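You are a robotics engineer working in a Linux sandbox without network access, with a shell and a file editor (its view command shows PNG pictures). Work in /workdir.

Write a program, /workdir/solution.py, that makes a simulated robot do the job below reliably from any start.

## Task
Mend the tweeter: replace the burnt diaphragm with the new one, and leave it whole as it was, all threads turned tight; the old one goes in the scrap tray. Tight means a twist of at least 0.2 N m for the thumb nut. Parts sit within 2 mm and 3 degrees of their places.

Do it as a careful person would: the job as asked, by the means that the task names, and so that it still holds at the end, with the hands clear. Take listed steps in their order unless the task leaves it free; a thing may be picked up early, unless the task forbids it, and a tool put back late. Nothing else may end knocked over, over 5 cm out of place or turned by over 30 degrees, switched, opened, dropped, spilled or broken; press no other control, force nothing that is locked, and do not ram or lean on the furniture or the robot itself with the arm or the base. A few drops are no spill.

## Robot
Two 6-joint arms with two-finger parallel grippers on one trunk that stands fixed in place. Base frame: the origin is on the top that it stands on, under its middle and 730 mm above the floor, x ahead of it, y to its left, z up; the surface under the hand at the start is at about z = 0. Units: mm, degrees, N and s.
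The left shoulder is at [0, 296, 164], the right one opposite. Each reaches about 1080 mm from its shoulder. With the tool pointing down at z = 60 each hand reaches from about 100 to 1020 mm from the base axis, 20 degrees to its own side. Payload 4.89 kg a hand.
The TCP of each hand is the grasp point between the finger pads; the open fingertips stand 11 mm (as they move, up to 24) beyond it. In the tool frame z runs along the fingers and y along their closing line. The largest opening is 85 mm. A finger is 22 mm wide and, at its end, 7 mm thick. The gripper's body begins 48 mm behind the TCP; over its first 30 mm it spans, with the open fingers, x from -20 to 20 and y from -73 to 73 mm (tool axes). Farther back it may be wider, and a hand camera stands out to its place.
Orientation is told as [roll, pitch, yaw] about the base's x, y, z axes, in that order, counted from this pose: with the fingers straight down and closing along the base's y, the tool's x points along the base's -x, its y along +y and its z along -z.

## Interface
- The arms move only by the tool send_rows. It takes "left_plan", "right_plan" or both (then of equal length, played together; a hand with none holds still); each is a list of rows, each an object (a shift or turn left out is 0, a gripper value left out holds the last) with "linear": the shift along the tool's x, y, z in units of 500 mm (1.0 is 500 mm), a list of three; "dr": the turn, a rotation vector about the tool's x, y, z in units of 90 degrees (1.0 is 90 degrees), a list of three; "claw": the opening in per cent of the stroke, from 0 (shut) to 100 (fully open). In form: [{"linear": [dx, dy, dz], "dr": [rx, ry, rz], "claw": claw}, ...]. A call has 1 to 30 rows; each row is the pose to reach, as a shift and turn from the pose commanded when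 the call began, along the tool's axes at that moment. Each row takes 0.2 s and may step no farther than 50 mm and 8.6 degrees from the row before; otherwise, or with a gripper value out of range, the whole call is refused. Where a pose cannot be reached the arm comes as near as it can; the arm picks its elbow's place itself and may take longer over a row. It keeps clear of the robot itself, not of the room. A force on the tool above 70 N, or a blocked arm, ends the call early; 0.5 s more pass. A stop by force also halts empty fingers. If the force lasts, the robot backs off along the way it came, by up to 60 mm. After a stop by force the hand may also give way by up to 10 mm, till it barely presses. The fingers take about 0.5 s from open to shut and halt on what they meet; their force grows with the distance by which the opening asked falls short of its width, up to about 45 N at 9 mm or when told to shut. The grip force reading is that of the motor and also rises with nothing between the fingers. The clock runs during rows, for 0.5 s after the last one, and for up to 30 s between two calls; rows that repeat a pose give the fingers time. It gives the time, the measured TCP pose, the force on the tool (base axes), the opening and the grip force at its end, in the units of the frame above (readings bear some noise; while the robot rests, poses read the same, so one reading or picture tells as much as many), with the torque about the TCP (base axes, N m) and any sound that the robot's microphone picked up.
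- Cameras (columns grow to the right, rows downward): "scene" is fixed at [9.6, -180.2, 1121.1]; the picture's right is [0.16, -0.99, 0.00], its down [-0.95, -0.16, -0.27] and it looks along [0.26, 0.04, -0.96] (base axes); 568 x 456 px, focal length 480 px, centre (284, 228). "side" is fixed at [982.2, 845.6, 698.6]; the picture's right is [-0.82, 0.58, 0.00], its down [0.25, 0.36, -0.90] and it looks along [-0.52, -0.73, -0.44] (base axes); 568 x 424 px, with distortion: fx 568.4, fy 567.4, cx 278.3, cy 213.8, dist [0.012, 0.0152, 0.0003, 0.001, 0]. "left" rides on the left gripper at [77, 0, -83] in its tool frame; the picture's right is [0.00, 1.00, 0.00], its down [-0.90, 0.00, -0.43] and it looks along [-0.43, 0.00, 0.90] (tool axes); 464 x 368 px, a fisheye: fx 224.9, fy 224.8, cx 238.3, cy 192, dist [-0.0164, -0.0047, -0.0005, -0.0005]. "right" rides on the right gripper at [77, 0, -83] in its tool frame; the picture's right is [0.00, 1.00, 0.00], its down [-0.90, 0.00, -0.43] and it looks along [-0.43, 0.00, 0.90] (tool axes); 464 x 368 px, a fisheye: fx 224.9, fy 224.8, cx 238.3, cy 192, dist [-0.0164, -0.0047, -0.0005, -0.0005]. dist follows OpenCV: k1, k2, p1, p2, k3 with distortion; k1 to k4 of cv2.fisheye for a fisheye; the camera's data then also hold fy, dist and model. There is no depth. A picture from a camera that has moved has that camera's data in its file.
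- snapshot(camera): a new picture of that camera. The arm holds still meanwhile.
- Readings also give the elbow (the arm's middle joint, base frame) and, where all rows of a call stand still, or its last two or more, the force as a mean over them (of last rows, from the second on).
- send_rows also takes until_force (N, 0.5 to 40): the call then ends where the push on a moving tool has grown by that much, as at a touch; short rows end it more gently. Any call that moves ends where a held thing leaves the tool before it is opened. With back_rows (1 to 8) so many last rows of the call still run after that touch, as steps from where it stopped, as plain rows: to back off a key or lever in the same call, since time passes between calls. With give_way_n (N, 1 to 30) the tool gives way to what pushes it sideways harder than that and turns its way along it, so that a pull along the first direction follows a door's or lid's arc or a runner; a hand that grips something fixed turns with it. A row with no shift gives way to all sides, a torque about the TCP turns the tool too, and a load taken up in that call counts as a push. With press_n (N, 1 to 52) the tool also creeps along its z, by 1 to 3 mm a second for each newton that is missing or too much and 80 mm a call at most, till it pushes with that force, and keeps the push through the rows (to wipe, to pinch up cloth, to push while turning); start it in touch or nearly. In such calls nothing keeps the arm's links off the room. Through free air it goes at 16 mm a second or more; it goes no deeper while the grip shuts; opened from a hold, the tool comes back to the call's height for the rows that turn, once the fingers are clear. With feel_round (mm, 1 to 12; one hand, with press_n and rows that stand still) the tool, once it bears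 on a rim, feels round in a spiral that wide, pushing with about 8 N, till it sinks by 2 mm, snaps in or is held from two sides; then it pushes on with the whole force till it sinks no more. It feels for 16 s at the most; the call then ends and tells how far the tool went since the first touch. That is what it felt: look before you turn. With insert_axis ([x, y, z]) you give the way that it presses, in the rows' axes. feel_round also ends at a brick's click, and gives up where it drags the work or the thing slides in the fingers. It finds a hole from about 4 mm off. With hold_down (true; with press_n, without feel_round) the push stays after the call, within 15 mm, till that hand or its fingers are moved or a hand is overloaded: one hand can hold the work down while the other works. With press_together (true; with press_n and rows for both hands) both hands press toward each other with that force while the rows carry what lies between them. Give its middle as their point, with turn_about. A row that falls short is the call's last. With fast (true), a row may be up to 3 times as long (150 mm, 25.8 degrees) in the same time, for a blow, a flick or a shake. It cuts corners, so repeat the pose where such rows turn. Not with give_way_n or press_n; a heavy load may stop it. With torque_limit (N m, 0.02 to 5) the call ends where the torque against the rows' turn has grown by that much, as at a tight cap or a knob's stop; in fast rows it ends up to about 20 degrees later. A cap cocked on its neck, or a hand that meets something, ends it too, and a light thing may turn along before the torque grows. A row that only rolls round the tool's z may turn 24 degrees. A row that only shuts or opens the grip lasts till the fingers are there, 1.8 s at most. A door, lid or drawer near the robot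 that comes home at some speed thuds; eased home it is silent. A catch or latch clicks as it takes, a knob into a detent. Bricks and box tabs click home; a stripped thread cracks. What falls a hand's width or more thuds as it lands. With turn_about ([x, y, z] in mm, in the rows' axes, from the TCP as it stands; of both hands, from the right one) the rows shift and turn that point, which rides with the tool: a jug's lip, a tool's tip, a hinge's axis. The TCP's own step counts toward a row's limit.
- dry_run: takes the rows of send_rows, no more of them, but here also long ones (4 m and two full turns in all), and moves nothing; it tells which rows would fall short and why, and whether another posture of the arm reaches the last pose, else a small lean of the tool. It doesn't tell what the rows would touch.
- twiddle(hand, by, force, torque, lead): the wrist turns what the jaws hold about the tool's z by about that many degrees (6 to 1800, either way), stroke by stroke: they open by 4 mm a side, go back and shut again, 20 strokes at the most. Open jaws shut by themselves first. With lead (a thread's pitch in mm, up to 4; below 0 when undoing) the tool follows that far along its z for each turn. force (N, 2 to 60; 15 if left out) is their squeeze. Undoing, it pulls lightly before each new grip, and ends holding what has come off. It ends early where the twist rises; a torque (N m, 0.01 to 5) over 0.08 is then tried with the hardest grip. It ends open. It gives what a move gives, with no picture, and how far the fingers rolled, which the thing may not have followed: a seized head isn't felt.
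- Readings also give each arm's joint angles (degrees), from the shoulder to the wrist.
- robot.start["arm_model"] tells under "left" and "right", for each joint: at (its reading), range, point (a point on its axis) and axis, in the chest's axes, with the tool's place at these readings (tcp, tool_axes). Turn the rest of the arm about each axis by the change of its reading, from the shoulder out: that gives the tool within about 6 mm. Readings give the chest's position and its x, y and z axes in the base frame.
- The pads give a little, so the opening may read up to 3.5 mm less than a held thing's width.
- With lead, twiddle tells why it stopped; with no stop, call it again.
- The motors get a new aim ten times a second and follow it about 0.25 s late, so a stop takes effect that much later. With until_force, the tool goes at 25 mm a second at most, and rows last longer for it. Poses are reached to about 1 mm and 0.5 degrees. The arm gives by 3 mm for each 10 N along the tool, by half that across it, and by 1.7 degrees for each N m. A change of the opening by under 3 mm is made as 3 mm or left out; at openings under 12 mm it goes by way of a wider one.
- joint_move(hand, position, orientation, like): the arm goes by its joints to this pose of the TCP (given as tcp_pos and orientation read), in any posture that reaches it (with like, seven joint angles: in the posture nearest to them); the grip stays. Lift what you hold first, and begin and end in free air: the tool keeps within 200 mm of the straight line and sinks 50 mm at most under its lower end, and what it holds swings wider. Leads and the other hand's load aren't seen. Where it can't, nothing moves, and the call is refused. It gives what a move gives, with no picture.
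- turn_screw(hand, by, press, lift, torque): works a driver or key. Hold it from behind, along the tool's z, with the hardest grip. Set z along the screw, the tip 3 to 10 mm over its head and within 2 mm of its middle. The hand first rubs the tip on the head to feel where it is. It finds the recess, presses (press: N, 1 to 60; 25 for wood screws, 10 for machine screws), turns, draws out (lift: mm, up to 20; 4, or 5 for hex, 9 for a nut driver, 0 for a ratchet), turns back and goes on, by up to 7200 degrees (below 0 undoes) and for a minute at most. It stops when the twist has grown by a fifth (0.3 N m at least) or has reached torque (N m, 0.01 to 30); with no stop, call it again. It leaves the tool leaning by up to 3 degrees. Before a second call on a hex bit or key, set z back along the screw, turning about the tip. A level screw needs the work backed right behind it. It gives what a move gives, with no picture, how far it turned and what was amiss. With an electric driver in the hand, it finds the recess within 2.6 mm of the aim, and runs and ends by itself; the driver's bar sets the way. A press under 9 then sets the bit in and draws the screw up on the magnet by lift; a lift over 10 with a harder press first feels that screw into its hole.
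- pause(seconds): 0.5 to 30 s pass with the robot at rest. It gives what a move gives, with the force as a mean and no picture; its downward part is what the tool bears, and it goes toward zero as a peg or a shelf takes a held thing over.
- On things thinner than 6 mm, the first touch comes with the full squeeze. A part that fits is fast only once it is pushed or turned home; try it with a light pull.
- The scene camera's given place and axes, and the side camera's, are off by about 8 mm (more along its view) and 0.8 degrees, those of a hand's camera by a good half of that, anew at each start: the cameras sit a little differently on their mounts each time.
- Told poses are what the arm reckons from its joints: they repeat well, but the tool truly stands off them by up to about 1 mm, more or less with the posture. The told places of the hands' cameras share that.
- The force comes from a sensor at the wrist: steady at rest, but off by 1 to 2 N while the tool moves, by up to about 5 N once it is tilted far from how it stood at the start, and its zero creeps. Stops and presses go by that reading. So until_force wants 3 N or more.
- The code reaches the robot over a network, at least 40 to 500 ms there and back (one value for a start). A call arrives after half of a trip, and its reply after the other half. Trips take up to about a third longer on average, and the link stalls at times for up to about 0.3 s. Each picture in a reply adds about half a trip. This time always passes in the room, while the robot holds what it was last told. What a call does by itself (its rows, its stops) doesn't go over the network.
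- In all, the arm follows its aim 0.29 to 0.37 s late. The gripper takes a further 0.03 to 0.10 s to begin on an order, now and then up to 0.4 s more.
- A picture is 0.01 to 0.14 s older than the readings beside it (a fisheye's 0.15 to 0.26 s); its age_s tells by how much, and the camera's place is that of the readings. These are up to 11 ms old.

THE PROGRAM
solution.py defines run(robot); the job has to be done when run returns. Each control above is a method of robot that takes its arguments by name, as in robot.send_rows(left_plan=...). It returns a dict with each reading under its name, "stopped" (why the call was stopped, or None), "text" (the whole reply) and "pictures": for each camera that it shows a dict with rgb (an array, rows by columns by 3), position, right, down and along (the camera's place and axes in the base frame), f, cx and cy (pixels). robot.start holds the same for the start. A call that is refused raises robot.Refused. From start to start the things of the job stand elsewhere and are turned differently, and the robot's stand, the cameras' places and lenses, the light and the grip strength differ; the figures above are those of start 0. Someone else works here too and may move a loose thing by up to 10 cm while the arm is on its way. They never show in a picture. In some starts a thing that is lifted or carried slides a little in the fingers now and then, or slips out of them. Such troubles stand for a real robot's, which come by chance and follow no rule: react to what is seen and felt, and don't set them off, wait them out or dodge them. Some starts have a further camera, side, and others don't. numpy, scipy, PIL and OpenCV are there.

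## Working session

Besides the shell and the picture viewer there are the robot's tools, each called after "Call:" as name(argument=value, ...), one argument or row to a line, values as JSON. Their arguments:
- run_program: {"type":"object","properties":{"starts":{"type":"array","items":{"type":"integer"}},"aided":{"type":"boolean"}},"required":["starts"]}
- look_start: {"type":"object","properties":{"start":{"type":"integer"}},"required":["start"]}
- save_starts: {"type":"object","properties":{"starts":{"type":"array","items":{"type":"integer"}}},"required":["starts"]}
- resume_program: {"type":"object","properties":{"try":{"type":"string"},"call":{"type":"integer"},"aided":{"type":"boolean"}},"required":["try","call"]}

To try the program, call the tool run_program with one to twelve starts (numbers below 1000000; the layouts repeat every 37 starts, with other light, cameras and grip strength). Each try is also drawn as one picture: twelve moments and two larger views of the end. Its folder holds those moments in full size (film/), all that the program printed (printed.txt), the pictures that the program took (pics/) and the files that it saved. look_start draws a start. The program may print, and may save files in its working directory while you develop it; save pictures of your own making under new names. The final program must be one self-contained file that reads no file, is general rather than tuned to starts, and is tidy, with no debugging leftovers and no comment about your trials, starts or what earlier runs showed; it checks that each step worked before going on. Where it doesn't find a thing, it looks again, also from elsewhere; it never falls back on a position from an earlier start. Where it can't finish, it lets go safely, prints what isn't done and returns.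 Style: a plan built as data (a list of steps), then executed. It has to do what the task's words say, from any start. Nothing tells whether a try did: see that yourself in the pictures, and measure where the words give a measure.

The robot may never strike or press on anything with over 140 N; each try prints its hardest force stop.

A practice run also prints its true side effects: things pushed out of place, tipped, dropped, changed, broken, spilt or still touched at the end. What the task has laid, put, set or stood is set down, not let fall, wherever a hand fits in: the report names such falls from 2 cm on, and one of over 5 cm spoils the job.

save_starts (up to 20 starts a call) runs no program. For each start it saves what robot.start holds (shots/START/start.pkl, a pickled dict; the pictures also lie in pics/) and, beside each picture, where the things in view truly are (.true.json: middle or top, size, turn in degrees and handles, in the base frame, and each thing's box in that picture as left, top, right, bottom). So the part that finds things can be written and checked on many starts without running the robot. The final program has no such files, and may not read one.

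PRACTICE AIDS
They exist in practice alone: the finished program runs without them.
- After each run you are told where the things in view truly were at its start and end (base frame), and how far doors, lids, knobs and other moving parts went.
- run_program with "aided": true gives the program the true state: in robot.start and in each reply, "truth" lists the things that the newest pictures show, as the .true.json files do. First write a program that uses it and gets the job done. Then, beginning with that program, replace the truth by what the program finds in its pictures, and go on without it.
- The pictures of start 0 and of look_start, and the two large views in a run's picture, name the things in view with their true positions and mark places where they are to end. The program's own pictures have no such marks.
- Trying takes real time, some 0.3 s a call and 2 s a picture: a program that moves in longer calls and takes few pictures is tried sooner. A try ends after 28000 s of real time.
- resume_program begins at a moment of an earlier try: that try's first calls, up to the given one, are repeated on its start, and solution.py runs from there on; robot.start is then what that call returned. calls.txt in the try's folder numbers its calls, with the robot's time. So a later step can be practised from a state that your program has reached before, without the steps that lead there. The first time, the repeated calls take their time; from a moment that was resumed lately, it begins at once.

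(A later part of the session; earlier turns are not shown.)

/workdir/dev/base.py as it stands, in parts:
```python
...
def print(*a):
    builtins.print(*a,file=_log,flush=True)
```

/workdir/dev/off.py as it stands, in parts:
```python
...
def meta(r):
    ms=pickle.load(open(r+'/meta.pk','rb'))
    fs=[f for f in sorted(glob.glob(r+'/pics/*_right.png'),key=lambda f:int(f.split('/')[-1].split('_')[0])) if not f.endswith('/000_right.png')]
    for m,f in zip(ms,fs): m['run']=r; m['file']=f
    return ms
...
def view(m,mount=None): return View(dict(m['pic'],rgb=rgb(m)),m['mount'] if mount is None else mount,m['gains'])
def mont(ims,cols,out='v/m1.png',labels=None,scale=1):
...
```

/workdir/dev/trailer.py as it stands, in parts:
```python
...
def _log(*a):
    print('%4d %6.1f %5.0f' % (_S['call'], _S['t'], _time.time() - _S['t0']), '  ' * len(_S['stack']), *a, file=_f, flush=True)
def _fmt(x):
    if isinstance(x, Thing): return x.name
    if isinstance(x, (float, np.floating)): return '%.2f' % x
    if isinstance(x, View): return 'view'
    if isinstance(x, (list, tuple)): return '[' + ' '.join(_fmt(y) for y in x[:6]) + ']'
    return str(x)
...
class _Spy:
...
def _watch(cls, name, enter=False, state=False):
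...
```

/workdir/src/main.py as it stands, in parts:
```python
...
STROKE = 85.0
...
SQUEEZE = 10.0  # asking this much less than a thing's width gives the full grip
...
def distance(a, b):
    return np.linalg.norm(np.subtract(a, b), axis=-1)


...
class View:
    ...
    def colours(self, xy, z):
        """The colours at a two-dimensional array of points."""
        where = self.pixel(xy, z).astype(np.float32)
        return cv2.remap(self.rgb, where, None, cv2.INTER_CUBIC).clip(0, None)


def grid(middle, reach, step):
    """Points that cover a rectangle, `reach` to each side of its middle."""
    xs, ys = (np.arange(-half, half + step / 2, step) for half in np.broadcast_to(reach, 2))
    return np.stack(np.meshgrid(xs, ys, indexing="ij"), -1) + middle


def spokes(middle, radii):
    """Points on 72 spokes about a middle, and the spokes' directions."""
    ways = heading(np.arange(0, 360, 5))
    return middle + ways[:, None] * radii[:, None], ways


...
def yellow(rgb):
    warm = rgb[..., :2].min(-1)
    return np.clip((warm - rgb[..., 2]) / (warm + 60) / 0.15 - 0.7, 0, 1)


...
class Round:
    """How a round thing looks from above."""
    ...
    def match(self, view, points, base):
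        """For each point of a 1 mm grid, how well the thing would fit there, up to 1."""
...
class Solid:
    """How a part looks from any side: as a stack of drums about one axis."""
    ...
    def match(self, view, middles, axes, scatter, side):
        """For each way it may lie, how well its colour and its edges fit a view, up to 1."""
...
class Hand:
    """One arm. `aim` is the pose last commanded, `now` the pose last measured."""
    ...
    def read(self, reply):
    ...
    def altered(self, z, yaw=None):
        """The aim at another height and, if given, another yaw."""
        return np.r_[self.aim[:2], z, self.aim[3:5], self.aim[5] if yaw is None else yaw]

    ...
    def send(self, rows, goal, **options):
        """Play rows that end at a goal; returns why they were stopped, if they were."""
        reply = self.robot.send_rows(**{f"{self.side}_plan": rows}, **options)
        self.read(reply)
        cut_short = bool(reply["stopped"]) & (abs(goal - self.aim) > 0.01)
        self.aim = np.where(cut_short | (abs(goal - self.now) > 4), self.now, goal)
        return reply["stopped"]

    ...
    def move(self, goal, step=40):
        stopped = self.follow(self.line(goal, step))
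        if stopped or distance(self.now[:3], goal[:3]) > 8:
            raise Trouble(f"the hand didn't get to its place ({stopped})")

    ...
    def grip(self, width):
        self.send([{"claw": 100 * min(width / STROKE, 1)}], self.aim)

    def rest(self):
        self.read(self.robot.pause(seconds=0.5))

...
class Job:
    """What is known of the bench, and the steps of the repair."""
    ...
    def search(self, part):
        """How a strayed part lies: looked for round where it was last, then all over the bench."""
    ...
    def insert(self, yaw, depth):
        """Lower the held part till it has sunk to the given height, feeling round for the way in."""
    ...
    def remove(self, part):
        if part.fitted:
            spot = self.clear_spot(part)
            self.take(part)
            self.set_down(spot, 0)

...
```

```bash
cd /workdir; sed -n '621,1300p' src/main.py
```

```text
    width: float = 0.0  # where the fingers take it
    hold: float = 0.0  # of the TCP over its underside
    askew: float = 180.0  # how far the fingers may point away from its axis
    room: float = 0.0  # radius of the free bench that it and the fingers need
    stud: int = None  # which stud, for a nut
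    fitted: bool = True
    astray: bool = False  # neither fitted nor known to stand upright


NUT = Part("nut", NUT_HEAD, shapes=NUT_SHAPES, seat=79, entry=89, tall=34, radius=13, width=26, hold=44, room=45)
COVER = Part("cover", BULLSEYE, shapes=COVER_SHAPES, seat=48, entry=64, tall=49, radius=60, width=46, hold=57,
             askew=16, room=72)
RING = Part("ring", YELLOW_RING, shapes=RING_SHAPES, seat=60, entry=63.5, tall=14, radius=29, width=58, hold=22,
            room=62)
DIAPHRAGM = Part("new diaphragm", BLUE_FLANGE, shapes=NEW_SHAPES, seat=48, entry=51, tall=23, radius=29, width=58,
                 hold=25, room=62)

# What shows the direction of the studs or holes: the heights of round edges, and radii within and without.
NUT_MARKS = ((113,), (11.4, 13))
STUD_MARKS = ((55, 65, 75, 85), (2, 5))
STUD_TIP_MARKS = ((79, 82), (2.5, 5))
HOLE_MARKS = ((31,), (2.5, 5))

# Poses of the TCP from which the cover's bullseye calibrates the camera: offset, height, yaw.
CALIBRATION_POSES = [((77, 0), 250, 0), ((50, 70), 180, 0), ((77, -50), 180, 0), ((77, 0), 150, 0),
                     ((0, 0), 150, -30), ((0, 0), 150, -110), ((0, 0), 150, 50), ((0, 0), 150, 120),
                     ((0, 0), 250, 60)]

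# Offsets of the camera for seeing how a part lies, and the matches that may be and that surely are the part.
VIEW_OFFSETS = [(0, 0), (20, 80), (-70, 0), (20, -80)]
LIKELY_MATCH, SURE_MATCH = 0.5, 0.6


class Job:
    """What is known of the bench, and the steps of the repair."""

    def __init__(self, robot):
        self.robot = robot
        self.hand = Hand(robot, "right")
        self.mount, self.gains = np.zeros(6), np.ones(3)
        self.beside = np.array([CAMERA_ARM, 0.0])  # from the camera to the TCP at yaw 0
        self.bench = grid(BENCH_MIDDLE, BENCH_REACH, 4)
        self.free = np.zeros(self.bench.shape[:2], bool)

        self.nuts = [replace(NUT, name=f"nut {stud + 1}", stud=stud) for stud in range(3)]
        self.cover, self.ring = replace(COVER), replace(RING)
        self.burnt = replace(DIAPHRAGM, name="burnt diaphragm", look=BURNT_DISC, shapes=BURNT_SHAPES)
        self.new = replace(DIAPHRAGM, base=TRAY_FLOOR, fitted=False)
        self.parts = {part.name: part for part in (*self.nuts, self.cover, self.ring, self.burnt, self.new)}
        for part in self.parts.values():
            if part.fitted:
                part.base = part.seat
        self.tweeter = Thing("tweeter", BARE_PLATE)
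        self.tray = Thing("scrap tray", RedTray)

        self.studs = None  # direction of the first stud
        self.holes = None  # direction of the held cover's holes, from the hand's yaw
        self.lead = np.zeros(2)  # by how much seats have been felt to lie beside where they were seen
        self.missed = []  # yaws at which a strayed part couldn't be gripped
        self.held = None
        self.underside, self.upward = np.zeros(3), -UP  # of the held part, in tool axes

    # Finding things

    def snapshot(self):
        picture = self.robot.snapshot(camera="right")["pictures"]["right"]
        return View(picture, self.mount, self.gains)

    def above(self, xy, z):
        """The pose that has the camera straight above a place."""
        tcp = xy + self.beside
        return pose(tcp, max(z, least_height(tcp[0]) + FINGERTIP), 0)

    def look_at(self, xy, z=TRAVEL_HEIGHT):
        self.hand.travel(self.above(xy, z))
        return self.snapshot()

    def candidates(self, thing):
        """Places where a thing seems to be, from one high vantage point after another."""
        for point in VANTAGE_POINTS:
            view = self.look_at(np.array(point), SURVEY_HEIGHT)
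            yield thing.look.find(view, BENCH_MIDDLE, BENCH_REACH, thing.base)

    def locate(self, thing):
        """Measure a thing from straight above, searching the bench if need be; returns that view."""
        for guess in chain([thing.xy], self.candidates(thing)):
            for _ in range(3):
                if guess is None:
                    break
                view = self.look_at(guess)
                found = thing.look.find(view, guess, 50, thing.base)
                if found is not None and distance(found, guess) < 6:
                    thing.xy = found
                    return view
                guess = found
        raise Trouble(f"the {thing.name} can't be found")

    def confirm(self, part, view, within):
        """Measure a part that should stand where it was left."""
        found = part.look.find(view, part.xy, within + 5, part.base)
        if found is None or distance(found, part.xy) > within:
            part.fitted, part.astray = False, True
            raise Trouble(f"the {part.name} isn't where it should be")
        part.xy = found

    def locate_tweeter(self):
        """Measure where the tweeter stands and how its studs are turned; returns the view."""
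        top = self.cover if self.cover.fitted else self.tweeter
        top.xy = self.tweeter.xy
        view = self.locate(top)
        self.tweeter.xy = top.xy
        nuts_on = sum(nut.fitted for nut in self.nuts)
        if nuts_on:
            marks, doubt = NUT_MARKS, 0 if nuts_on == 3 else 1
        else:
            marks, doubt = (STUD_TIP_MARKS, 1) if self.cover.fitted else (STUD_MARKS, 0)
        turned = wrap(threefold([view], top.xy, *marks) - self.studs, 120)
        if abs(turned) > doubt:
            self.studs += turned
        for part in self.parts.values():
            if part.fitted:
                part.xy = self.seat_of(part)
        return view

    def seat_of(self, part):
        if part in self.nuts:
            return self.tweeter.xy + STUD_CIRCLE * heading(self.studs + 120 * part.stud)
        return self.tweeter.xy

    def obstacles(self, part):
        """What is known to stand about, but for one part, as upright discs: x, y, radius and top."""
        discs = [(0, 0, MAST_RADIUS, 1000), (*self.tweeter.xy, MAGNET_RADIUS, MAGNET_TOP)]
        discs += [(*self.seat_of(nut), STUD_RADIUS, STUD_TOP) for nut in self.nuts]
        for other in self.parts.values():
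            if other is not part and not other.astray:
                discs += [(*other.xy, radius, other.base + other.tall / 2 + top)
                          for radius, bottom, top, _ in other.shapes[0].drums if top > bottom]
        return np.array(discs)

    def views_round(self, xy, z):
        places = xy + np.array(VIEW_OFFSETS)
        reachable = self.hand.reachable([self.above(place, z) for place in places])
        return [self.look_at(place, z) for place, free in zip(places, reachable) if free]

    def search(self, part):
        """How a strayed part lies: looked for round where it was last, then all over the bench."""
        obstacles = self.obstacles(part)
        if part in self.nuts:  # which mustn't be mistaken for one another
            others = [(*nut.xy, 16, nut.base + 90) for nut in self.nuts if not nut.astray]
            obstacles = np.vstack([obstacles, *others])

        def best_lie(views, guesses):
            lies = [shape.fit(views, guess, obstacles) for guess in guesses for shape in part.shapes]
            return max(lies, key=lambda lie: lie.match)

        lies = []
        for around in np.array([part.xy, *VANTAGE_POINTS]):
            self.hand.rise(250)
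            views = self.views_round(around, 250)
            if len(views) > 1:
                guess = best_lie(views, part.shapes[0].guesses(views, around, obstacles)).middle
                lies.append(best_lie(self.views_round(guess[:2], max(TRAVEL_HEIGHT, guess[2] + 110)), [guess]))
                if lies[-1].match > SURE_MATCH:
                    break
        lies = [lie for lie in lies if lie.match > LIKELY_MATCH]
        if not lies:
            raise Trouble(f"the {part.name} can't be found")
        return max(lies, key=lambda lie: lie.match)

    def free_spot(self, part):
        """The nearest spot of the bench with room for a part and for the hand."""
        free = self.free.copy()
        for other in self.parts.values():
            if other is not part and not other.fitted:
                free &= distance(self.bench, other.xy) > other.radius
        free[[0, -1]] = free[:, [0, -1]] = False
        room = 4 * cv2.distanceTransform(np.uint8(free), cv2.DIST_L2, 5)
        camera = self.bench - self.beside
        spots = self.bench[(room > part.room)
                           & (distance(self.bench, self.tweeter.xy) > MAGNET_RADIUS + BODY_RADIUS)
                           & (distance(camera, self.tweeter.xy) > MAGNET_RADIUS + CAMERA_RADIUS)
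                           & (distance(camera, 0) > 2 * MAST_ROOM)
                           & (distance(self.bench, self.hand.foot) > 280)]
        if not len(spots):
            raise Trouble(f"there is no room for the {part.name}")
        return spots[(distance(spots, self.tweeter.xy) + distance(spots, part.xy) / 2).argmin()]

    def clear_spot(self, part):
        """A spot for a part that is seen to be free just now."""
        for _ in range(ATTEMPTS):
            spot = self.free_spot(part)
            clear = mat(cv2.blur(self.look_at(spot).colours(self.bench, 0), (2, 2))) > 0.3
            needed = distance(self.bench, spot) < part.radius + 8
            if clear[needed].mean() > 0.97:
                return spot
            self.free &= clear | ~needed
        raise Trouble(f"there is no free spot for the {part.name}")

    # Handling parts

    def holds(self, part):
        return abs(self.hand.width - part.width) < 3.5

    def check_held(self):
        if not self.holds(self.held):
            raise Trouble(f"the {self.held.name} slipped out of the fingers")

    def squeeze(self, part):
        self.hand.grip(part.width - SQUEEZE)
        if not self.holds(part):
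            raise Trouble(f"the fingers don't have the {part.name}")

    def loosen_grip(self, part):
        self.hand.grip(part.width + (9 if part in self.nuts else 12))

    def first_free(self, part, goals, opening):
        """The first pose that the arm reaches with the hand clear of all but the part."""
        obstacles, body = self.obstacles(part), hand_points(part.width, opening)
        for goal in goals:
            points = goal[:3] + body @ tool_axes(goal).T
            ground = np.maximum(floor(obstacles, points[:, :2], margin=2.5), least_height(points[:, 0]))
            if (points[:, 2] > ground + 1).all() and all(self.hand.reachable([goal + np.r_[120 * UP, 0, 0, 0], goal])):
                return goal
        raise Trouble(f"the hand has no room for the {part.name}")

    def reach_for(self, part, yaw):
        """Put the open fingers round an upright part."""
        hand = self.hand
        hand.grip(part.width + 13)
        hand.travel(pose(part.xy, TRAVEL_HEIGHT, yaw))
        over = pose(part.xy, part.base + part.tall + FINGERTIP + 6, yaw)
        hand.move(over)
        hand.settle(over, within=0.5)
        if not (part.fitted and part in self.nuts):  # which don't stand out against the cover
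            if replace(part.look, least=0.4).find(self.snapshot(), part.xy, 3, part.base) is None:
                raise Trouble(f"the {part.name} has moved")
        if hand.feel(part.base + part.hold, 3, 5):
            raise Trouble(f"a finger met something at the {part.name}")

    def close_on(self, part, underside, axis=UP):
        """Grip a part, and note how it sits in the hand."""
        self.squeeze(part)
        self.held = part
        self.underside, self.upward = self.hand.point_at(underside), tool_axes(self.hand.now).T @ axis
        self.underside[1] = self.upward[1] = 0  # the fingers centre and align it

    def grasp(self, part, yaw):
        self.reach_for(part, yaw)
        self.close_on(part, np.r_[part.xy, part.base])

    def carried_height(self):
        """How high the held part's underside is."""
        return self.hand.place_of(self.underside)[2]

    def carry(self, xy, yaw, lean=0.0):
        """Lift the held part just clear of the tweeter, and take the hand to a place at that height."""
        part, hand = self.held, self.hand
        part.fitted = False
        top = max([STUD_TOP] + [other.seat + other.tall for other in self.parts.values() if other.fitted])
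        z = top + 8 + np.linalg.norm(self.underside) + part.radius * part.astray
        hand.rise(min(hand.aim[2] + 18, z), step=4)
        hand.rise(z, step=15)
        hand.move(pose(xy, max(z, hand.aim[2]), yaw, lean), step=15)
        self.check_held()

    def release(self, part, base):
        self.hand.ease()
        part.xy, part.base = self.hand.place_of(self.underside)[:2], base
        self.loosen_grip(part)
        self.held = None
        self.hand.rise(self.hand.z + 25, step=8)

    def set_down(self, xy, base):
        """Put the held part down, as nearly upright as the hand can lean."""
        part, hand = self.held, self.hand
        skew = np.degrees(np.arctan2(self.upward[0], -self.upward[2]))
        lean = np.clip(skew, *LEANS) if part.astray else 0

        def resting(yaw):
            axes = tool_axes(pose(xy, 0, yaw, lean))
            middle = axes @ (self.underside + self.upward * part.tall / 2)
            return pose(xy - middle[:2], base - part.shapes[0].lowest(middle, axes @ self.upward), yaw, lean)

        spare = np.r_[5 * UP, 0, 0, 0]  # the fingertips may come down with the part
        goal = self.first_free(part, (resting(yaw) + spare for yaw in YAWS), part.width + 12) - spare
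        self.carry(goal[:2], goal[5], lean)
        hand.move(hand.altered(goal[2] + 45), step=15)
        if not hand.feel(goal[2] + 8, 5, 4):
            hand.feel(goal[2] - 15, 1.2, 3)
        self.check_held()
        if hand.z > goal[2] + 15:
            self.free &= distance(self.bench, xy) > part.radius
            raise Trouble(f"something is in the way of the {part.name}")
        self.release(part, base)
        part.astray = abs(skew - lean) > 10
        if not part.astray:
            self.confirm(part, self.look_at(part.xy), 10)

    def between_studs(self):
        """A yaw at which the fingers pass between the studs."""
        for yaw in sorted(wrap(self.studs, 60) + np.array([-60, 0, 60]), key=abs):
            if all(self.hand.reachable([pose(self.tweeter.xy, z, yaw) for z in (TRAVEL_HEIGHT, 70)])):
                return yaw
        raise Trouble("the hand can't reach into the tweeter")

    def take(self, part):
        """Get a part into the hand, on the tweeter or where it was left."""
        if not part.fitted:
            view = self.look_at(part.xy)
            self.confirm(part, view, 10)
            self.grasp(part, 0)
            if part is self.cover:
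                self.holes = threefold([view], part.xy, *HOLE_MARKS) - self.hand.yaw
        elif part in self.nuts:
            self.unscrew(part)
        else:
            self.locate_tweeter()
            self.grasp(part, self.between_studs())

    def grips(self, part, lie):
        """Poses with the fingers across a part as it lies, the handiest for standing it up first."""
        toward = np.degrees(np.arctan2(lie.axis[1], lie.axis[0]))
        yaws = YAWS if abs(lie.axis[2]) > 0.99 else wrap(toward + np.array([0, 180]), 360)
        spot = lie.middle + lie.axis * (part.hold - PAD - part.tall / 2)
        rated = []
        for yaw, lean, rise in product(yaws, np.arange(LEANS[0], LEANS[1] + 1, 5), (0, 3, 6, 9)):
            skew = wrap(lean - np.degrees(np.arctan2(lie.axis[:2] @ heading(yaw), lie.axis[2])), 360)
            if abs(skew) < part.askew:
                goal = pose(spot[:2], spot[2] + rise, yaw, lean)
                goal[:3] -= PAD * tool_axes(goal)[:, 2]
                left_over = abs(skew - np.clip(skew, *LEANS))
                misses = sum(abs(wrap(yaw - missed, 360)) < 30 for missed in self.missed)
                rated.append((300 * left_over**0.5 + (skew**2 + lean**2 / 2) / 30 + 8 * rise + abs(yaw) / 30
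                              + 200 * misses, goal))
        return [goal for _, goal in sorted(rated, key=lambda pair: pair[0])]

    def retrieve(self, part):
        """Take a strayed part to a free spot, and turn it upright or some way towards it."""
        hand = self.hand
        lie = self.search(part)
        part.xy = lie.middle[:2]
        spot = self.clear_spot(part)
        goal = self.first_free(part, self.grips(part, lie), part.width + 18)
        self.missed.append(goal[5])
        hand.grip(part.width + 18)
        hand.rise(max(TRAVEL_HEIGHT + 20, goal[2] + 60))
        hand.move(np.r_[goal[:2], hand.aim[2], goal[3:]])
        hand.move(hand.altered(goal[2] + 60))
        if hand.feel(goal[2], 3, 5):
            if hand.z > goal[2] + 6:
                raise Trouble(f"a finger met something at the {part.name}")
            hand.rise(hand.z + 2)
        self.close_on(part, lie.middle - lie.axis * part.tall / 2, lie.axis)
        self.missed.clear()
        self.set_down(spot, 0)

    def insert(self, yaw, depth):
        """Lower the held part till it has sunk to the given height, feeling round for the way in."""
        part, hand, hold = self.held, self.hand, self.underside[2]
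        xy = self.seat_of(part) + self.lead
        self.carry(xy, yaw)
        hover = part.entry + 8 + hold
        if hand.feel(hover + 3, 5, 4):
            self.check_held()
            raise Trouble(f"the {part.name} met something on its way in")
        offsets = grid(0, 3, 0.1)
        chance = 1 / (1 + distance(offsets, 0) ** 2) ** 2  # that the way in lies at each offset
        for _ in range(POKES):
            likeliest = offsets.reshape(-1, 2)[gaussian_filter(chance, 3).argmax()]
            hand.settle(pose(xy + likeliest, hover, yaw), self.underside)
            hand.feel(depth - 3 + hold, 1, 3)
            if self.carried_height() < (part.entry + depth) / 2:
                hand.feel(depth - 3 + hold, 0.7, 3)
            self.check_held()
            felt = hand.place_of(self.underside)[:2] - xy
            if abs(self.carried_height() - depth) < 1.4:
                self.lead = self.lead + felt / 3
                return
            if not depth < self.carried_height() < part.entry + 1.8:
                break
            chance *= 1 - 0.9 * np.exp(-(distance(offsets, felt) / 0.6) ** 4)
            hover = part.entry + 3 + hold
            hand.rise(hover, step=3)
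        raise Trouble(f"the {part.name} doesn't go in")

    # Turning nuts

    def on_thread(self):
        """Whether the gripped nut resists a light pull."""
        hand = self.hand
        z = hand.aim[2]
        pulled = hand.feel(z + 5, 0.7, 4)
        if pulled:
            hand.move(hand.altered(z))
        return pulled

    def unscrew(self, nut):
        hand = self.hand
        self.locate_tweeter()
        hand.travel(pose(nut.xy, TRAVEL_HEIGHT, 0))
        first, last = hand.free_yaws(nut.xy, nut.seat + nut.hold)
        self.reach_for(nut, first)
        start, turns = hand.aim[2], 0.0
        while turns < THREAD_TURNS + 4:
            self.squeeze(nut)
            turns += (last - first) / 360
            z = start + THREAD_PITCH * min(turns, THREAD_TURNS + 0.5)
            hand.roll(last, z)
            if turns > THREAD_TURNS and not self.on_thread():
                self.held, self.underside, self.upward = nut, nut.hold * UP, -UP
                return
            self.loosen_grip(nut)
            hand.roll(first, z)
        raise Trouble(f"{nut.name} doesn't come off")

    def screw_on(self, nut):
        hand = self.hand
        self.carry(self.seat_of(nut), 0)
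        last, first = hand.free_yaws(self.seat_of(nut), nut.seat + nut.hold)
        self.insert(np.clip(0, min(last + 60, first), first), nut.seat + THREAD_TURNS * THREAD_PITCH)
        self.held, nut.fitted, nut.base, nut.xy = None, True, nut.seat, self.seat_of(nut)
        start, turns = hand.aim[2], 0.0
        while turns < THREAD_TURNS + 3:
            begun = hand.yaw
            z = start - THREAD_PITCH * min(turns + (begun - last) / 360, THREAD_TURNS)
            snug = hand.roll(last, z, torque_limit=SNUG_TWIST)
            turns += (begun - hand.yaw) / 360
            self.loosen_grip(nut)
            hand.roll(first, hand.aim[2])
            if snug:
                break
            self.squeeze(nut)
        if abs(turns - THREAD_TURNS) > 1.5:
            raise Trouble(f"{nut.name} didn't run down its thread")
        self.twist_tight(nut, last)

    def twist_tight(self, nut, last):
        """With the open fingers round a nut, turn it in small steps till it resists enough."""
        hand = self.hand
        hand.rest()
        slack, most = hand.twist, 0.0
        self.squeeze(nut)
        for _ in range(30):
            hand.roll(hand.aim[5] - 2, hand.aim[2])
            most = max(most, hand.twist - slack)
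            if most > AIMED_TWIST or hand.yaw < last + 2:
                break
        self.loosen_grip(nut)
        hand.rise(TRAVEL_HEIGHT, step=15)
        if most < TIGHT_TWIST:
            raise Trouble(f"{nut.name} isn't tight")

    # The steps

    def swing_left_arm_aside(self):
        left = Hand(self.robot, "left")
        left.rise(SURVEY_HEIGHT + 10)
        out = left.aim[:2] - left.foot
        turn = left.senses[0] * (-110 - left.joints[0])
        begun = np.degrees(np.arctan2(out[1], out[0]))
        left.follow([pose(left.foot + np.interp(share, (0, 1), (np.hypot(*out), 480))
                          * heading(begun + turn * share), left.aim[2], left.aim[5] + turn * share)
                     for share in np.linspace(0, 1, int(abs(turn) / 4) + 2)[1:]])
        if distance(left.now[:2], BENCH_MIDDLE) < 600:
            raise Trouble("the left arm is still in the way")

    def survey(self):
        """Map the free bench, and note where the tweeter, the new diaphragm and the tray are."""
        self.hand.rise(SURVEY_HEIGHT)
        self.gains = np.ones(3)
        self.gains = white_balance(self.look_at(BENCH_MIDDLE, SURVEY_HEIGHT))
        for point in VANTAGE_POINTS[:2]:
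            view = self.look_at(np.array(point), SURVEY_HEIGHT)
            self.free |= mat(cv2.blur(view.colours(self.bench, 0), (2, 2))) > 0.5
            for thing in (self.cover, self.new, self.tray):
                found = thing.look.find(view, BENCH_MIDDLE, BENCH_REACH, thing.base)
                thing.xy = thing.xy if found is None else found
        self.locate(self.cover)

    def calibrate(self):
        """Find how the camera sits on the hand, from many views of the cover's bullseye."""
        cover, z = self.cover, self.cover.seat + BULLSEYE.height
        self.locate(cover)
        views, sightings = [], []
        for offset, height, yaw in CALIBRATION_POSES:
            goal = pose(cover.xy + offset, height, yaw)
            if self.hand.reachable([goal])[0]:
                self.hand.move(goal)
                view = self.snapshot()
                found = BULLSEYE.find(view, cover.xy, 25, cover.seat)
                if found is not None:
                    views.append(view)
                    sightings.append(view.pixel(found, z))
        if len(views) < 5:
            raise Trouble("the cover was seen too seldom")
        self.mount, self.tweeter.xy = fit_mount(views, sightings, cover.xy, z)
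        self.studs = threefold(views, self.tweeter.xy, *NUT_MARKS)
        eye = self.locate_tweeter().eye
        self.beside = self.hand.now[:2] - eye[:2]

    def remove(self, part):
        if part.fitted:
            spot = self.clear_spot(part)
            self.take(part)
            self.set_down(spot, 0)

    def scrap(self, part):
        self.locate(self.tray)
        self.take(part)
        self.set_down(self.tray.xy, TRAY_FLOOR)
        self.locate(self.tray)
        if distance(part.xy, self.tray.xy) > TRAY_SIDE / 2 - part.radius + 5:
            raise Trouble(f"the {part.name} isn't in the tray")

    def refit(self, part):
        self.locate_tweeter()
        yaw = self.between_studs()
        self.take(part)
        if part in self.nuts:
            return self.screw_on(part)
        self.insert(wrap(self.studs - self.holes, 120) if part is self.cover else yaw, part.seat)
        self.release(part, part.seat)
        part.fitted = True
        self.confirm(part, self.locate_tweeter(), 2)

    def check_tight(self, nut):
        self.locate_tweeter()
        self.hand.travel(pose(nut.xy, TRAVEL_HEIGHT, 0))
        last, first = self.hand.free_yaws(nut.xy, nut.seat + nut.hold)
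        self.reach_for(nut, np.clip(30, min(last + 60, first), first))
        self.twist_tight(nut, last)

    def withdraw(self):
        self.hand.rise(SURVEY_HEIGHT)
        self.hand.grip(STROKE)

    # After trouble

    def let_go(self):
        """Put down what is held, and get the hand clear."""
        part, hand = self.held, self.hand
        if part is not None and self.holds(part):
            self.set_down(self.free_spot(part), 0)
        elif part is not None:
            part.xy, part.fitted, part.astray = hand.now[:2], False, True
            self.held = None
        if hand.gripping:
            hand.grip(hand.width + 10)
        hand.rise(TRAVEL_HEIGHT, step=15)

    def tidy_up(self):
        """Empty the hand, and stand every strayed part upright on the bench."""
        self.let_go()
        for part in self.parts.values():
            for _ in range(ATTEMPTS):
                if part.astray:
                    self.retrieve(part)
            if part.astray:
                raise Trouble(f"the {part.name} won't stand up")


NUT_NAMES = ["nut 1", "nut 2", "nut 3"]

# Each step: what it is, the method that does it, and the part that it is done to.
PLAN = [
    ("swing the left arm aside", Job.swing_left_arm_aside, None),
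    ("survey the bench", Job.survey, None),
    ("calibrate the camera", Job.calibrate, None),
    ("find the new diaphragm", Job.locate, "new diaphragm"),
    *[(f"take off {name}", Job.remove, name) for name in NUT_NAMES],
    ("take off the cover", Job.remove, "cover"),
    ("take out the ring", Job.remove, "ring"),
    ("put the burnt diaphragm in the scrap tray", Job.scrap, "burnt diaphragm"),
    ("fit the new diaphragm", Job.refit, "new diaphragm"),
    ("put the ring back", Job.refit, "ring"),
    ("put the cover back", Job.refit, "cover"),
    *[(f"screw on {name}", Job.refit, name) for name in NUT_NAMES],
    *[(f"check that {name} is tight", Job.check_tight, name) for name in NUT_NAMES],
    ("take the hand away", Job.withdraw, None),
]


def attempt(job, action, *parts):
    """Do one action; returns what went wrong, or None."""
    try:
        action(job, *parts)
    except (Trouble, job.robot.Refused) as trouble:
        return trouble
    return None


def run(robot):
    job = Job(robot)
    for index, (_, action, name) in enumerate(PLAN):
        parts = [job.parts[name]] if name else []
        for _ in range(ATTEMPTS):
            trouble = attempt(job, Job.tidy_up) or attempt(job, action, *parts)
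            if trouble is None:
                break
        else:
            attempt(job, Job.let_go)
            print(f"Stopped: {trouble}.")
            print("Not done: " + "; ".join(title for title, _, _ in PLAN[index:]) + ".")
            return
```

```bash
cd /workdir; cat dev/trailer.py; cat dev/build.sh; cat dev/sum.py; cat dev/pk.py; cat dev/lg.sh; ls runs | tail -30
```

```text
# ================================================================ development logging
import pickle as _pk, time as _time, functools as _ft, traceback as _tb
np.set_printoptions(precision=2, suppress=True, linewidth=250)
_f = open('log.txt', 'w'); _S = dict(call=0, t=0.0, t0=_time.time(), stack=[], job=None, step='', last=None); _meta = []
def _log(*a):
    print('%4d %6.1f %5.0f' % (_S['call'], _S['t'], _time.time() - _S['t0']), '  ' * len(_S['stack']), *a, file=_f, flush=True)
def _fmt(x):
    if isinstance(x, Thing): return x.name
    if isinstance(x, (float, np.floating)): return '%.2f' % x
    if isinstance(x, View): return 'view'
    if isinstance(x, (list, tuple)): return '[' + ' '.join(_fmt(y) for y in x[:6]) + ']'
    return str(x)
def _state():
    l = _S['last']
    return 'A%s ' % np.round(_S['job'].hand.aim - _S['job'].hand.now, 1)[[0, 1, 2, 5]] + 'P%s O%s F%s T%s w%.1f gf%.0f' % (l['right_tcp_pos'], l['right_orientation'], l.get('right_mean force', l['right_ft_force']), l['right_wrist_torque'], l['right_grip_width'], l['right_finger_force'])
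class _Spy:
    def __init__(s, r): s.r = r; s.start = r.start; s.Refused = r.Refused
    def __getattr__(s, n):
        def call(**kw):
            _S['call'] += 1
            try: rep = getattr(s.r, n)(**kw)
            except s.Refused as e:
                _log('REFUSED', n, e); raise
            if 'right_tcp_pos' in rep:
                _S['last'] = rep; _S['t'] = rep['time']
                known = ('left_', 'right_', 'chest', 'time', 'right joints', 'left joints')
                extra = [l for l in rep['text'].split('\n') if not l.startswith(known)]
                if extra: _log('  !', ' | '.join(extra)[:300])
            if n == 'dry_run' and 'every row' not in rep['text']: _log('  dry', rep['text'][:200])
            if n == 'snapshot':
                j = _S['job']; pic = {k: v for k, v in rep['pictures']['right'].items() if k != 'rgb'}
                _meta.append(dict(call=_S['call'], step=_S['step'], stack=list(_S['stack']), pic=pic, truth=rep.get('truth'), mount=j.mount, gains=j.gains, pos=j.hand.now[:3], axes=tool_axes(j.hand.now), now=j.hand.now, aim=j.hand.aim, beside=j.beside, free=np.packbits(j.free), yaw=j.hand.yaw, held=j.held and j.held.name, underside=j.underside, middle=j.tweeter.xy, studs=j.studs, fitted=[p.name for p in j.parts.values() if p.fitted], places={p.name: p.xy for p in j.parts.values()}))
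                _pk.dump(_meta, open('meta.pk', 'wb'))
                if rep.get('truth'):
                    _log('  truth', ' '.join('%s%s/%d/%d' % (t['name'].split()[-1][:5] if 'burnt' not in t['name'] else 'burnt', [int(v) for v in t['centre']], t['yaw'], t['tilt']) for t in rep['truth'] if 'centre' in t and 'yaw' in t and not any(w in t['name'] for w in ('leaflet', 'tray'))).replace(', ', ','))
            return rep
        return call
def _watch(cls, name, enter=False, state=False):
    fn = getattr(cls, name)
    @_ft.wraps(fn)
    def w(self, *a, **kw):
        head = name + '(' + ', '.join(_fmt(x) for x in a) + ')'
        if enter: _log(head); _S['stack'].append(head)
        try: r = fn(self, *a, **kw)
        except Trouble as e:
            _log('TROUBLE in', name, e, _state()); raise
        finally:
            if enter: _S['stack'].pop()
        if state: _log(head, '->', _fmt(r), _state())
        return r
    setattr(cls, name, w)
for _n in ('settle', 'lower', 'roll', 'grip', 'rest', 'free_yaws'): _watch(Hand, _n, state=True)
for _n in ('locate', 'locate_tweeter', 'reach_for', 'set_down', 'insert', 'twist_tight', 'clear_spot', 'unscrew', 'screw_on', 'let_go'): _watch(Job, _n, enter=True)
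for _n in ('on_thread', 'free_spot', 'between_studs', 'lift'): _watch(Job, _n, state=True)
_find = Round.find
def _find2(self, view, around, reach, base, taken=()):
    r = _find(self, view, around, reach, base, taken)
    pts = grid(around, np.add(reach, self.bands[-1][0]), 1); m = self.match(view, pts, base); m[(abs(pts - around) > reach).any(-1)] = 0
    _log('  find', self.cue.__name__, self.bands[0][0], 'base', base, 'score %.2f' % m.max(), r, None if r is None else r - around)
    _meta[-1].setdefault('finds', []).append((self.cue.__name__, base, np.array(around), r, float(m.max())))
    return r
Round.find = _find2
def _fn(name):
    fn = globals()[name]
    def w(*a):
        r = fn(*a); _log('  ' + name, _fmt(r)); return r
    globals()[name] = w
for _n in ('threefold', 'fit_mount', 'white_balance'): _fn(_n)
_grasp = Job.grasp
def _grasp2(self, part, yaw):
    _grasp(self, part, yaw); _log('underside', self.underside)
Job.grasp = _grasp2
_lift = Job.lift
def _lift2(self, part):
    _lift(self, part)
Job.lift = _lift2
_NAMES = {'cover': 'back cover', 'ring': 'clamp ring', 'burnt diaphragm': 'burnt diaphragm', 'new diaphragm': 'diaphragm'}
def _truth(job, part):
    job.look_at(part.xy, 330)
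    ts = [t for t in _meta[-1]['truth'] or [] if t['name'] == _NAMES.get(part.name, 'thumb nut')]
    ts = [t for t in ts if all(distance(t['centre'][:2], n.xy) > 4 for n in job.nuts if n is not part)]
    return min(ts, key=lambda t: distance(t['centre'][:2], part.xy)) if ts else None
def _after_drop(job):
    part = _S['was']; _S['stack'].append('dropped ' + part.name)
    try:
        t = _truth(job, part); _log('DROPPED', part.name, 'at', part.xy, t)
        if t:
            xy = np.array(t['centre'][:2]); job.look_at(xy); job.hand.move(pose(xy, 150, 0)); job.snapshot()
    except Trouble: pass
    _S['stack'].pop()
_attempt = attempt
def attempt(job, action, *parts):
    _S['job'] = job; _S['step'] = action.__name__ + ''.join(' ' + p.name for p in parts)
    _log('=====', _S['step'], 'middle', job.tweeter.xy, 'studs', job.studs)
    r = _attempt(job, action, *parts)
    if r is not None: _log('FAILED', r)
    if action is Job.let_go and _S.get('was') is not None: _after_drop(job)
    _S['was'] = job.held if job.held is not None and not job.holds(job.held) else None
    return r
_run = run
def run(robot):
    _S['last'] = robot.start
    try: _run(_Spy(robot))
    except Exception:
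        _log(_tb.format_exc()); raise
    _log('END')
#!/bin/sh
cd /workdir; cat src/main.py dev/trailer.py "$@" > solution.py; python3 -c "import ast;ast.parse(open('solution.py').read())"
import sys,glob,re
for r in sorted(glob.glob('runs/%s_*'%sys.argv[1])):
    if len(sys.argv)>2 and not any(r.endswith('start'+a) for a in sys.argv[2:]): continue
    L=open(r+'/log.txt').read().split('\n'); step=''; pokes={}; ev=[]; tw=[]; most=None
    for n,l in enumerate(L,1):
        m=re.search(r'===== (.*?) middle',l)
        if m: step=m[1]
        if 'settle(' in l and step.startswith('refit') and l.count('[')>6 and re.search(r'settle\(\[[^\]]*\], \[',l): pokes[step[6:]]=pokes.get(step[6:],0)+1
        if 'FAILED' in l or 'DROPPED' in l or 'REFUSED' in l or 'Traceback' in l or ('  !' in l and 'as much as was asked' not in l and 'torque grew' not in l and 'twist' not in l):
            ev.append('   L%d t%s [%s] %s'%(n,l.split()[1],step,re.sub(r'\s+',' ',l[18:])[:230]))
    print(r[5:],'pokes',' '.join('%s:%d'%(k.replace(' ','')[:4],v) for k,v in pokes.items()), L[-2][:20]); 
    for e in ev[:int(__import__('os').environ.get('N',8))]: print(e)
import sys,glob,re,numpy as np
np.set_printoptions(precision=2,suppress=True,linewidth=220)
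def vec(s): return np.array([float(x) for x in re.split(r'[ ,]+',s.strip())])
def inserts(r):
    out=[];cur=None
    for n,l in enumerate(open(r+'/log.txt'),1):
        m=re.search(r' insert\((.*?), ([-\d.]+), ',l)
        if m and 'TROUBLE' not in l: cur=dict(name=m[1],yaw=float(m[2]),pokes=[],line=n,call=int(l.split()[0]),ok=True); out.append(cur); continue
        if cur is None: continue
        m=re.search(r'settle\(\[(.*?)\], \[(.*?)\]\)',l)
        if m:
            cur.setdefault('seat',vec(m[1])[:2]); cur['u']=vec(m[2]); cur['pokes'].append(None); continue
        m=re.search(r'lower\(.*?P\[(.*?)\] O\[(.*?)\]',l)
        if m and cur['pokes']:
            from scipy.spatial.transform import Rotation
            A=Rotation.from_euler('xyz',vec(m[2]),degrees=True).as_matrix()*[-1,1,-1]
            cur['pokes'][-1]=vec(m[1])+A@cur['u']; continue
        if 'TROUBLE in insert' in l: cur['ok']=False; cur=None
        elif re.search(r' (roll|grip)\(',l): cur=None
    return out
if __name__=='__main__':
  for r in sorted(glob.glob('runs/%s_*'%sys.argv[1])):
    print(r[5:],' | '.join('%s %s%d %s'%(i['name'].replace(' ','')[:4],'' if i['ok'] else 'X',len(i['pokes']),np.round(i['pokes'][-1][:2]-i['seat'],1) if i['ok'] and i['pokes'] else '') for i in inserts(r)))
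#!/bin/sh
# usage: lg.sh run from to  (line numbers)
sed -n "$2,$3p" runs/$1/log.txt | grep -v "truth" | sed 's/  */ /g; s/; the commanded pose now.*//; s/(right hand): the force on the tool changed by as much as was asked/touch/; s/, /,/g; s/-> None //; s/^ *[0-9]* \([0-9]*\)\.[0-9] [0-9]*/\1/' | cut -c1-170
016_start1030
016_start1031
016_start1035
016_start999
017_start0
018_start0
019_start1000
019_start1003
019_start1006
019_start1008
019_start1011
019_start1016
019_start1022
019_start1026
019_start1030
019_start1031
019_start1035
019_start999
020_start1001
020_start1002
020_start1004
020_start1005
020_start1007
020_start1009
020_start1010
020_start1012
020_start1013
020_start1014
020_start1015
020_start1017
```

```bash
cd /workdir; cp dev/trailer.py dev/trailer_v2.py; python3 - <<'E'
s=open('dev/trailer.py').read()
a=s.index("for _n in ('settle', 'lower'")
new='''for _n in ('settle', 'feel', 'roll', 'grip', 'rest', 'free_yaws'): _watch(Hand, _n, state=True)
for _n in ('locate', 'locate_tweeter', 'reach_for', 'set_down', 'insert', 'twist_tight', 'clear_spot', 'unscrew', 'screw_on', 'retrieve', 'carry'): _watch(Job, _n, enter=True)
_watch(Job, 'search', enter=True, state=True)
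for _n in ('on_thread', 'free_spot', 'between_studs', 'first_free', 'release'): _watch(Job, _n, state=True)
_find = Round.find
def _find2(self, view, around, reach, base):
    r = _find(self, view, around, reach, base)
    pts = grid(around, np.add(reach, self.bands[-1][0]), 1); m = self.match(view, pts, base); m[(abs(pts - around) > reach).any(-1)] = 0
    _log('  find', self.cue.__name__, self.bands[0][0], 'base', base, 'score %.2f' % m.max(), r, None if r is None else r - around)
    _meta[-1].setdefault('finds', []).append((self.cue.__name__, base, np.array(around), r, float(m.max())))
    return r
Round.find = _find2
_fit = Solid.fit
def _fit2(self, views, guess, obstacles):
    r = _fit(self, views, guess, obstacles)
    _log('  fit', self.cue.__name__, self.tilts, len(views), 'guess', guess, '-> %.2f' % r.match, r.middle, 'tilt %.0f toward %.0f' % (np.degrees(np.arccos(r.axis[2])), np.degrees(np.arctan2(r.axis[1], r.axis[0]))))
    return r
Solid.fit = _fit2
def _fn(name):
    fn = globals()[name]
    def w(*a):
        r = fn(*a); _log('  ' + name, _fmt(r)); return r
    globals()[name] = w
for _n in ('threefold', 'fit_mount', 'white_balance'): _fn(_n)
_close_on = Job.close_on
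def _close_on2(self, part, *a):
    _close_on(self, part, *a); _log('underside', self.underside, 'upward', self.upward)
Job.close_on = _close_on2
_attempt = attempt
def attempt(job, action, *parts):
    _S['job'] = job; _S['step'] = action.__name__ + ''.join(' ' + p.name for p in parts)
    if action is not Job.tidy_up or job.held or any(p.astray for p in job.parts.values()):
        _log('=====', _S['step'], 'middle', job.tweeter.xy, 'studs', job.studs, 'lead', job.lead)
    r = _attempt(job, action, *parts)
    if r is not None: _log('FAILED', r)
    return r
_run = run
def run(robot):
    _S['last'] = robot.start
    try: _run(_Spy(robot))
    except Exception:
        _log(_tb.format_exc()); raise
    _log('END')
'''
s=s[:a]+new
s=s.replace("    if isinstance(x, View): return 'view'\n","    if isinstance(x, View): return 'view'\n    if hasattr(x, 'gi_frame'): return 'gen'\n    if isinstance(x, list) and len(x) > 20: return 'list%d' % len(x)\n")
open('dev/trailer.py','w').write(s)
p=open('dev/pk.py').read()
p=p.replace(r"""m=re.search(r' insert\((.*?), ([-\d.]+), ',l)""",r"""m=re.search(r'===== refit (.*?) middle',l)
        if m: name=m[1]
        m=re.search(r' insert(\()([-\d.]+), ',l)""").replace("name=m[1],yaw","name=name,yaw").replace(r"lower\(",r"feel\(")
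open('dev/pk.py','w').write(p)
E
cat > dev/x_inject.py <<'E'

# ---- dev: let go of chosen parts part way through a carry
import zlib as _z
_I = dict(n=0, plan=None, armed=None)
INJECT = dict(count=2, names=None)
_carry = Job.carry
def _carry2(self, xy, yaw, lean=0.0):
    if _I['plan'] is None:
        rnd = _I['rnd'] = np.random.default_rng(_z.crc32(self.robot.start['pictures']['right']['rgb'].tobytes()))
        keys = INJECT['names'] or ['remove nut 1', 'remove nut 2', 'remove nut 3', 'remove cover', 'remove ring', 'scrap burnt diaphragm', 'refit new diaphragm', 'refit ring', 'refit cover', 'refit nut 1', 'refit nut 2', 'refit nut 3']
        _I['plan'] = list(rnd.choice(keys, INJECT['count'], replace=False)); _log('PLANNED', _I['plan'])
    if _S['step'] in _I['plan'] and distance(xy, self.hand.now[:2]) > 30:
        _I['plan'].remove(_S['step'])
        _I['armed'] = _I['rnd'].uniform(5, distance(xy, self.hand.now[:2]) + 60); _I['job'] = self
    try: return _carry(self, xy, yaw, lean)
    finally: _I['armed'] = None
Job.carry = _carry2
_follow = Hand.follow
def _follow2(self, path, **options):
    if _I['armed'] is not None:
        lengths = np.cumsum(distance(np.r_[[self.aim], path][1:, :3], np.r_[[self.aim], path][:-1, :3]))
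        if lengths[-1] > _I['armed']:
            k = int(np.searchsorted(lengths, _I['armed'])); _I['armed'] = None; part = _I['job'].held
            path = list(path[:k + 3]); 
            while len(path) > 25: _follow(self, path[:10]); path = path[10:]; k -= 10
            rows = self.rows(path)
            for row in rows[k:]: row['claw'] = 100 * (part.width + 6) / STROKE
            self.send(rows, path[-1]); self.rest(); self.rest()
            _log('DROPPED', part.name, 'at', self.now)
            if self.z < part.hold + part.seat + 30: self.move(self.altered(self.z + 45))
            self.grip(part.width - SQUEEZE)
            return 'the held thing left the tool'
        _I['armed'] -= lengths[-1]
    return _follow(self, path, **options)
Hand.follow = _follow2
E
cat dev/off.py; cat dev/drops.py; ls runs/019_start1000 runs/019_start1000/pics | head -30; grep -h "find yellow" runs/019_*/log.txt | awk '{print $0}' | sed 's/  */ /g' | cut -d' ' -f5-12 | sort -k7 | head -20
```

```text
import sys,glob,pickle; sys.path.insert(0,'/workdir/src')
from main import *
import main as M
np.set_printoptions(precision=2,suppress=True,linewidth=220)
def load(r,n): return pickle.load(open(f'{r}/{n}.pkl','rb'))
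def tr(d,name): return [t for t in d['truth'] if t['name']==name]
def score(look,view,around,reach,base):
    pts=grid(around,np.add(reach,look.bands[-1][0]),1); m=look.match(view,pts,base); m[(abs(pts-around)>reach).any(-1)]=0
    return m,pts
def meta(r):
    ms=pickle.load(open(r+'/meta.pk','rb'))
    fs=[f for f in sorted(glob.glob(r+'/pics/*_right.png'),key=lambda f:int(f.split('/')[-1].split('_')[0])) if not f.endswith('/000_right.png')]
    for m,f in zip(ms,fs): m['run']=r; m['file']=f
    return ms
def rgb(m): return cv2.imread(m['file'])[:,:,::-1]
def view(m,mount=None): return View(dict(m['pic'],rgb=rgb(m)),m['mount'] if mount is None else mount,m['gains'])
def mont(ims,cols,out='v/m1.png',labels=None,scale=1):
    o=[]
    for i,im in enumerate(ims):
        im=np.clip(im,0,255).astype(np.uint8)
        if im.ndim==2: im=np.dstack([im]*3)
        im=np.ascontiguousarray(im[:,:,::-1])
        if scale!=1: im=cv2.resize(im,None,fx=scale,fy=scale,interpolation=cv2.INTER_CUBIC)
        if labels: cv2.putText(im,str(labels[i]),(3,13),0,0.42,(0,255,255),1)
        o.append(im)
    H=max(i.shape[0] for i in o);W=max(i.shape[1] for i in o)
    o=[cv2.copyMakeBorder(i,0,H-i.shape[0],0,W-i.shape[1],0) for i in o]
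    while len(o)%cols: o.append(np.zeros_like(o[0]))
    cv2.imwrite(out,np.vstack([np.hstack(o[i:i+cols]) for i in range(0,len(o),cols)]))
def gam(im,g=0.6): return 255*(np.clip(im,0,255)/255)**g
import sys; sys.path.insert(0,'/workdir/dev')
from off import *
def cases(batch='020'):
    out=[]
    for r in sorted(glob.glob('/workdir/runs/%s_*'%batch)):
        cur=None
        for m in meta(r):
            if 'target' in m:
                if cur is None or cur['t']!=m['target']:
                    cur=dict(run=r.split('start')[-1],t=m['target'],name=[s for s in m['stack'] if s.startswith('dropped')][0][8:],ms=[]); out.append(cur)
                cur['ms'].append(m)
    return out
def crop(m,c,half=50,out=160):
    v=view(m); p=v.pixel(np.array(c[:2]),c[2]); s=225/np.linalg.norm(v.eye-c)*half
    xs=np.linspace(-s,s,out); g=np.float32(np.stack(np.meshgrid(xs,xs),-1)+p)
    return gam(cv2.remap(v.rgb,g,None,cv2.INTER_CUBIC),0.7)
if __name__=='__main__':
    ims=[];lab=[]
    for c in cases():
        t=c['t']
        if (sys.argv[1]=='nut')!=c['name'].startswith('nut'): continue
        if sys.argv[1]=='nut' and t['tilt']==0 and t['centre'][2]<20: continue
        ms=c['ms'][1:]
        for m in (ms+ms)[:5 if sys.argv[1]!='nut' else 4]: ims.append(crop(m,t['centre'],{'n':35,'c':110}.get(c['name'][0],75),150 if sys.argv[1]=='nut' else 130)); lab.append('%s z%d t%d'%(c['run'],t['centre'][2],t['tilt']))
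    mont(ims,8 if sys.argv[1]=='nut' else 10,labels=lab,out='v/m%d.png'%(1 if sys.argv[1]=='nut' else 2))
runs/019_start1000:
calls.txt
film
film.png
log.txt
meta.pk
pics
printed.txt
solution.py

runs/019_start1000/pics:
000_left.json
000_left.png
000_right.json
000_right.png
000_scene.json
000_scene.png
000_side.json
000_side.png
007_right.json
007_right.png
009_right.json
009_right.png
011_right.json
011_right.png
014_right.json
014_right.png
016_right.json
016_right.png
019_right.json
find yellow 22.5 base 0 score 0.45 [111.46
find yellow 22.5 base 0 score 0.48 [111.64
find yellow 22.5 base 0 score 0.59 [316.07
find yellow 22.5 base 0 score 0.61 [116.45
find yellow 22.5 base 0 score 0.62 [116.51
find yellow 22.5 base 0 score 0.62 [316.51
find yellow 22.5 base 0 score 0.64 [307.87
find yellow 22.5 base 0 score 0.64 [308.06
find yellow 22.5 base 60 score 0.67 [201.58
find yellow 22.5 base 0 score 0.68 [176.4
find yellow 22.5 base 60 score 0.69 [396.71
find yellow 22.5 base 60 score 0.70 [
find yellow 22.5 base 0 score 0.70 [331.32
find yellow 22.5 base 60 score 0.71 [
find yellow 22.5 base 0 score 0.71 [176.3
find yellow 22.5 base 60 score 0.73 [
find yellow 22.5 base 0 score 0.74 [115.55
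find yellow 22.5 base 60 score 0.74 [146.7
find yellow 22.5 base 60 score 0.74 [146.93
find yellow 22.5 base 0 score 0.74 [320.29
```

```bash
cd /workdir; cat > dev/t_ring.py <<'E'
import sys; sys.path.insert(0,'/workdir/dev')
from off import *
ims=[];lab=[]
for r in sorted(glob.glob('runs/019_*')):
    for m in meta(r):
        for f in m.get('finds',[]):
            if f[0]=='yellow' and f[1]==0 and f[3] is not None and abs(m['now'][2]-170)<5:
                v=view(m); c=v.colours(grid(f[3],45,0.75),14)
                ims+= [c,255*yellow(c)]; lab+=['%s %.2f'%(r[-4:],f[4]),'']
                print(r[-4:],f[4],v.colours(spokes(f[3],np.array([26.5]))[0],14).mean((0,1)),v.colours(spokes(f[3],np.array([10,21.5,34]))[0],14).mean(0).round())
                break
        else: continue
        break
mont(ims,8,labels=lab)
E
OMP_NUM_THREADS=1 python3 dev/t_ring.py
```

```text
1000 0.4529370736264664 [232.38 234.51 195.07] [[106. 130. 103.]
 [107. 113.  85.]
 [125. 146. 116.]]
1003 0.6839671817136513 [257.41 242.58 186.61] [[110. 133. 109.]
 [ 95. 103.  82.]
 [117. 139. 113.]]
1006 0.8655100953699144 [243.   213.68 132.19] [[112. 139. 114.]
 [ 80.  93.  75.]
 [118. 144. 119.]]
1008 0.7386301538940367 [248.38 244.51 179.3 ] [[139. 170. 140.]
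 [112. 126. 100.]
 [144. 173. 143.]]
1011 0.8849638486404747 [229.5  219.34 135.65] [[132. 165. 135.]
 [ 87. 104.  80.]
 [134. 167. 137.]]
1016 0.8199330962897554 [231.8  224.81 144.06] [[132. 161. 132.]
 [ 88. 101.  77.]
 [135. 164. 134.]]
1022 0.6407703616819842 [212.74 207.88 161.71] [[106. 125. 103.]
 [ 80.  83.  63.]
 [104. 124. 100.]]
1026 0.9033215168462848 [241.21 213.65 129.58] [[122. 149. 125.]
 [ 85. 100.  82.]
 [119. 148. 122.]]
1030 0.7043642853875298 [249.73 247.08 183.04] [[138. 166. 137.]
 [104. 115.  92.]
 [144. 172. 142.]]
1031 0.6118610494000614 [251.35 239.89 186.08] [[101. 125. 101.]
 [ 89.  93.  71.]
 [116. 137. 111.]]
t999 0.5892762676073959 [233.05 248.05 196.45] [[137. 161. 134.]
 [116. 121.  97.]
 [143. 166. 137.]]
```

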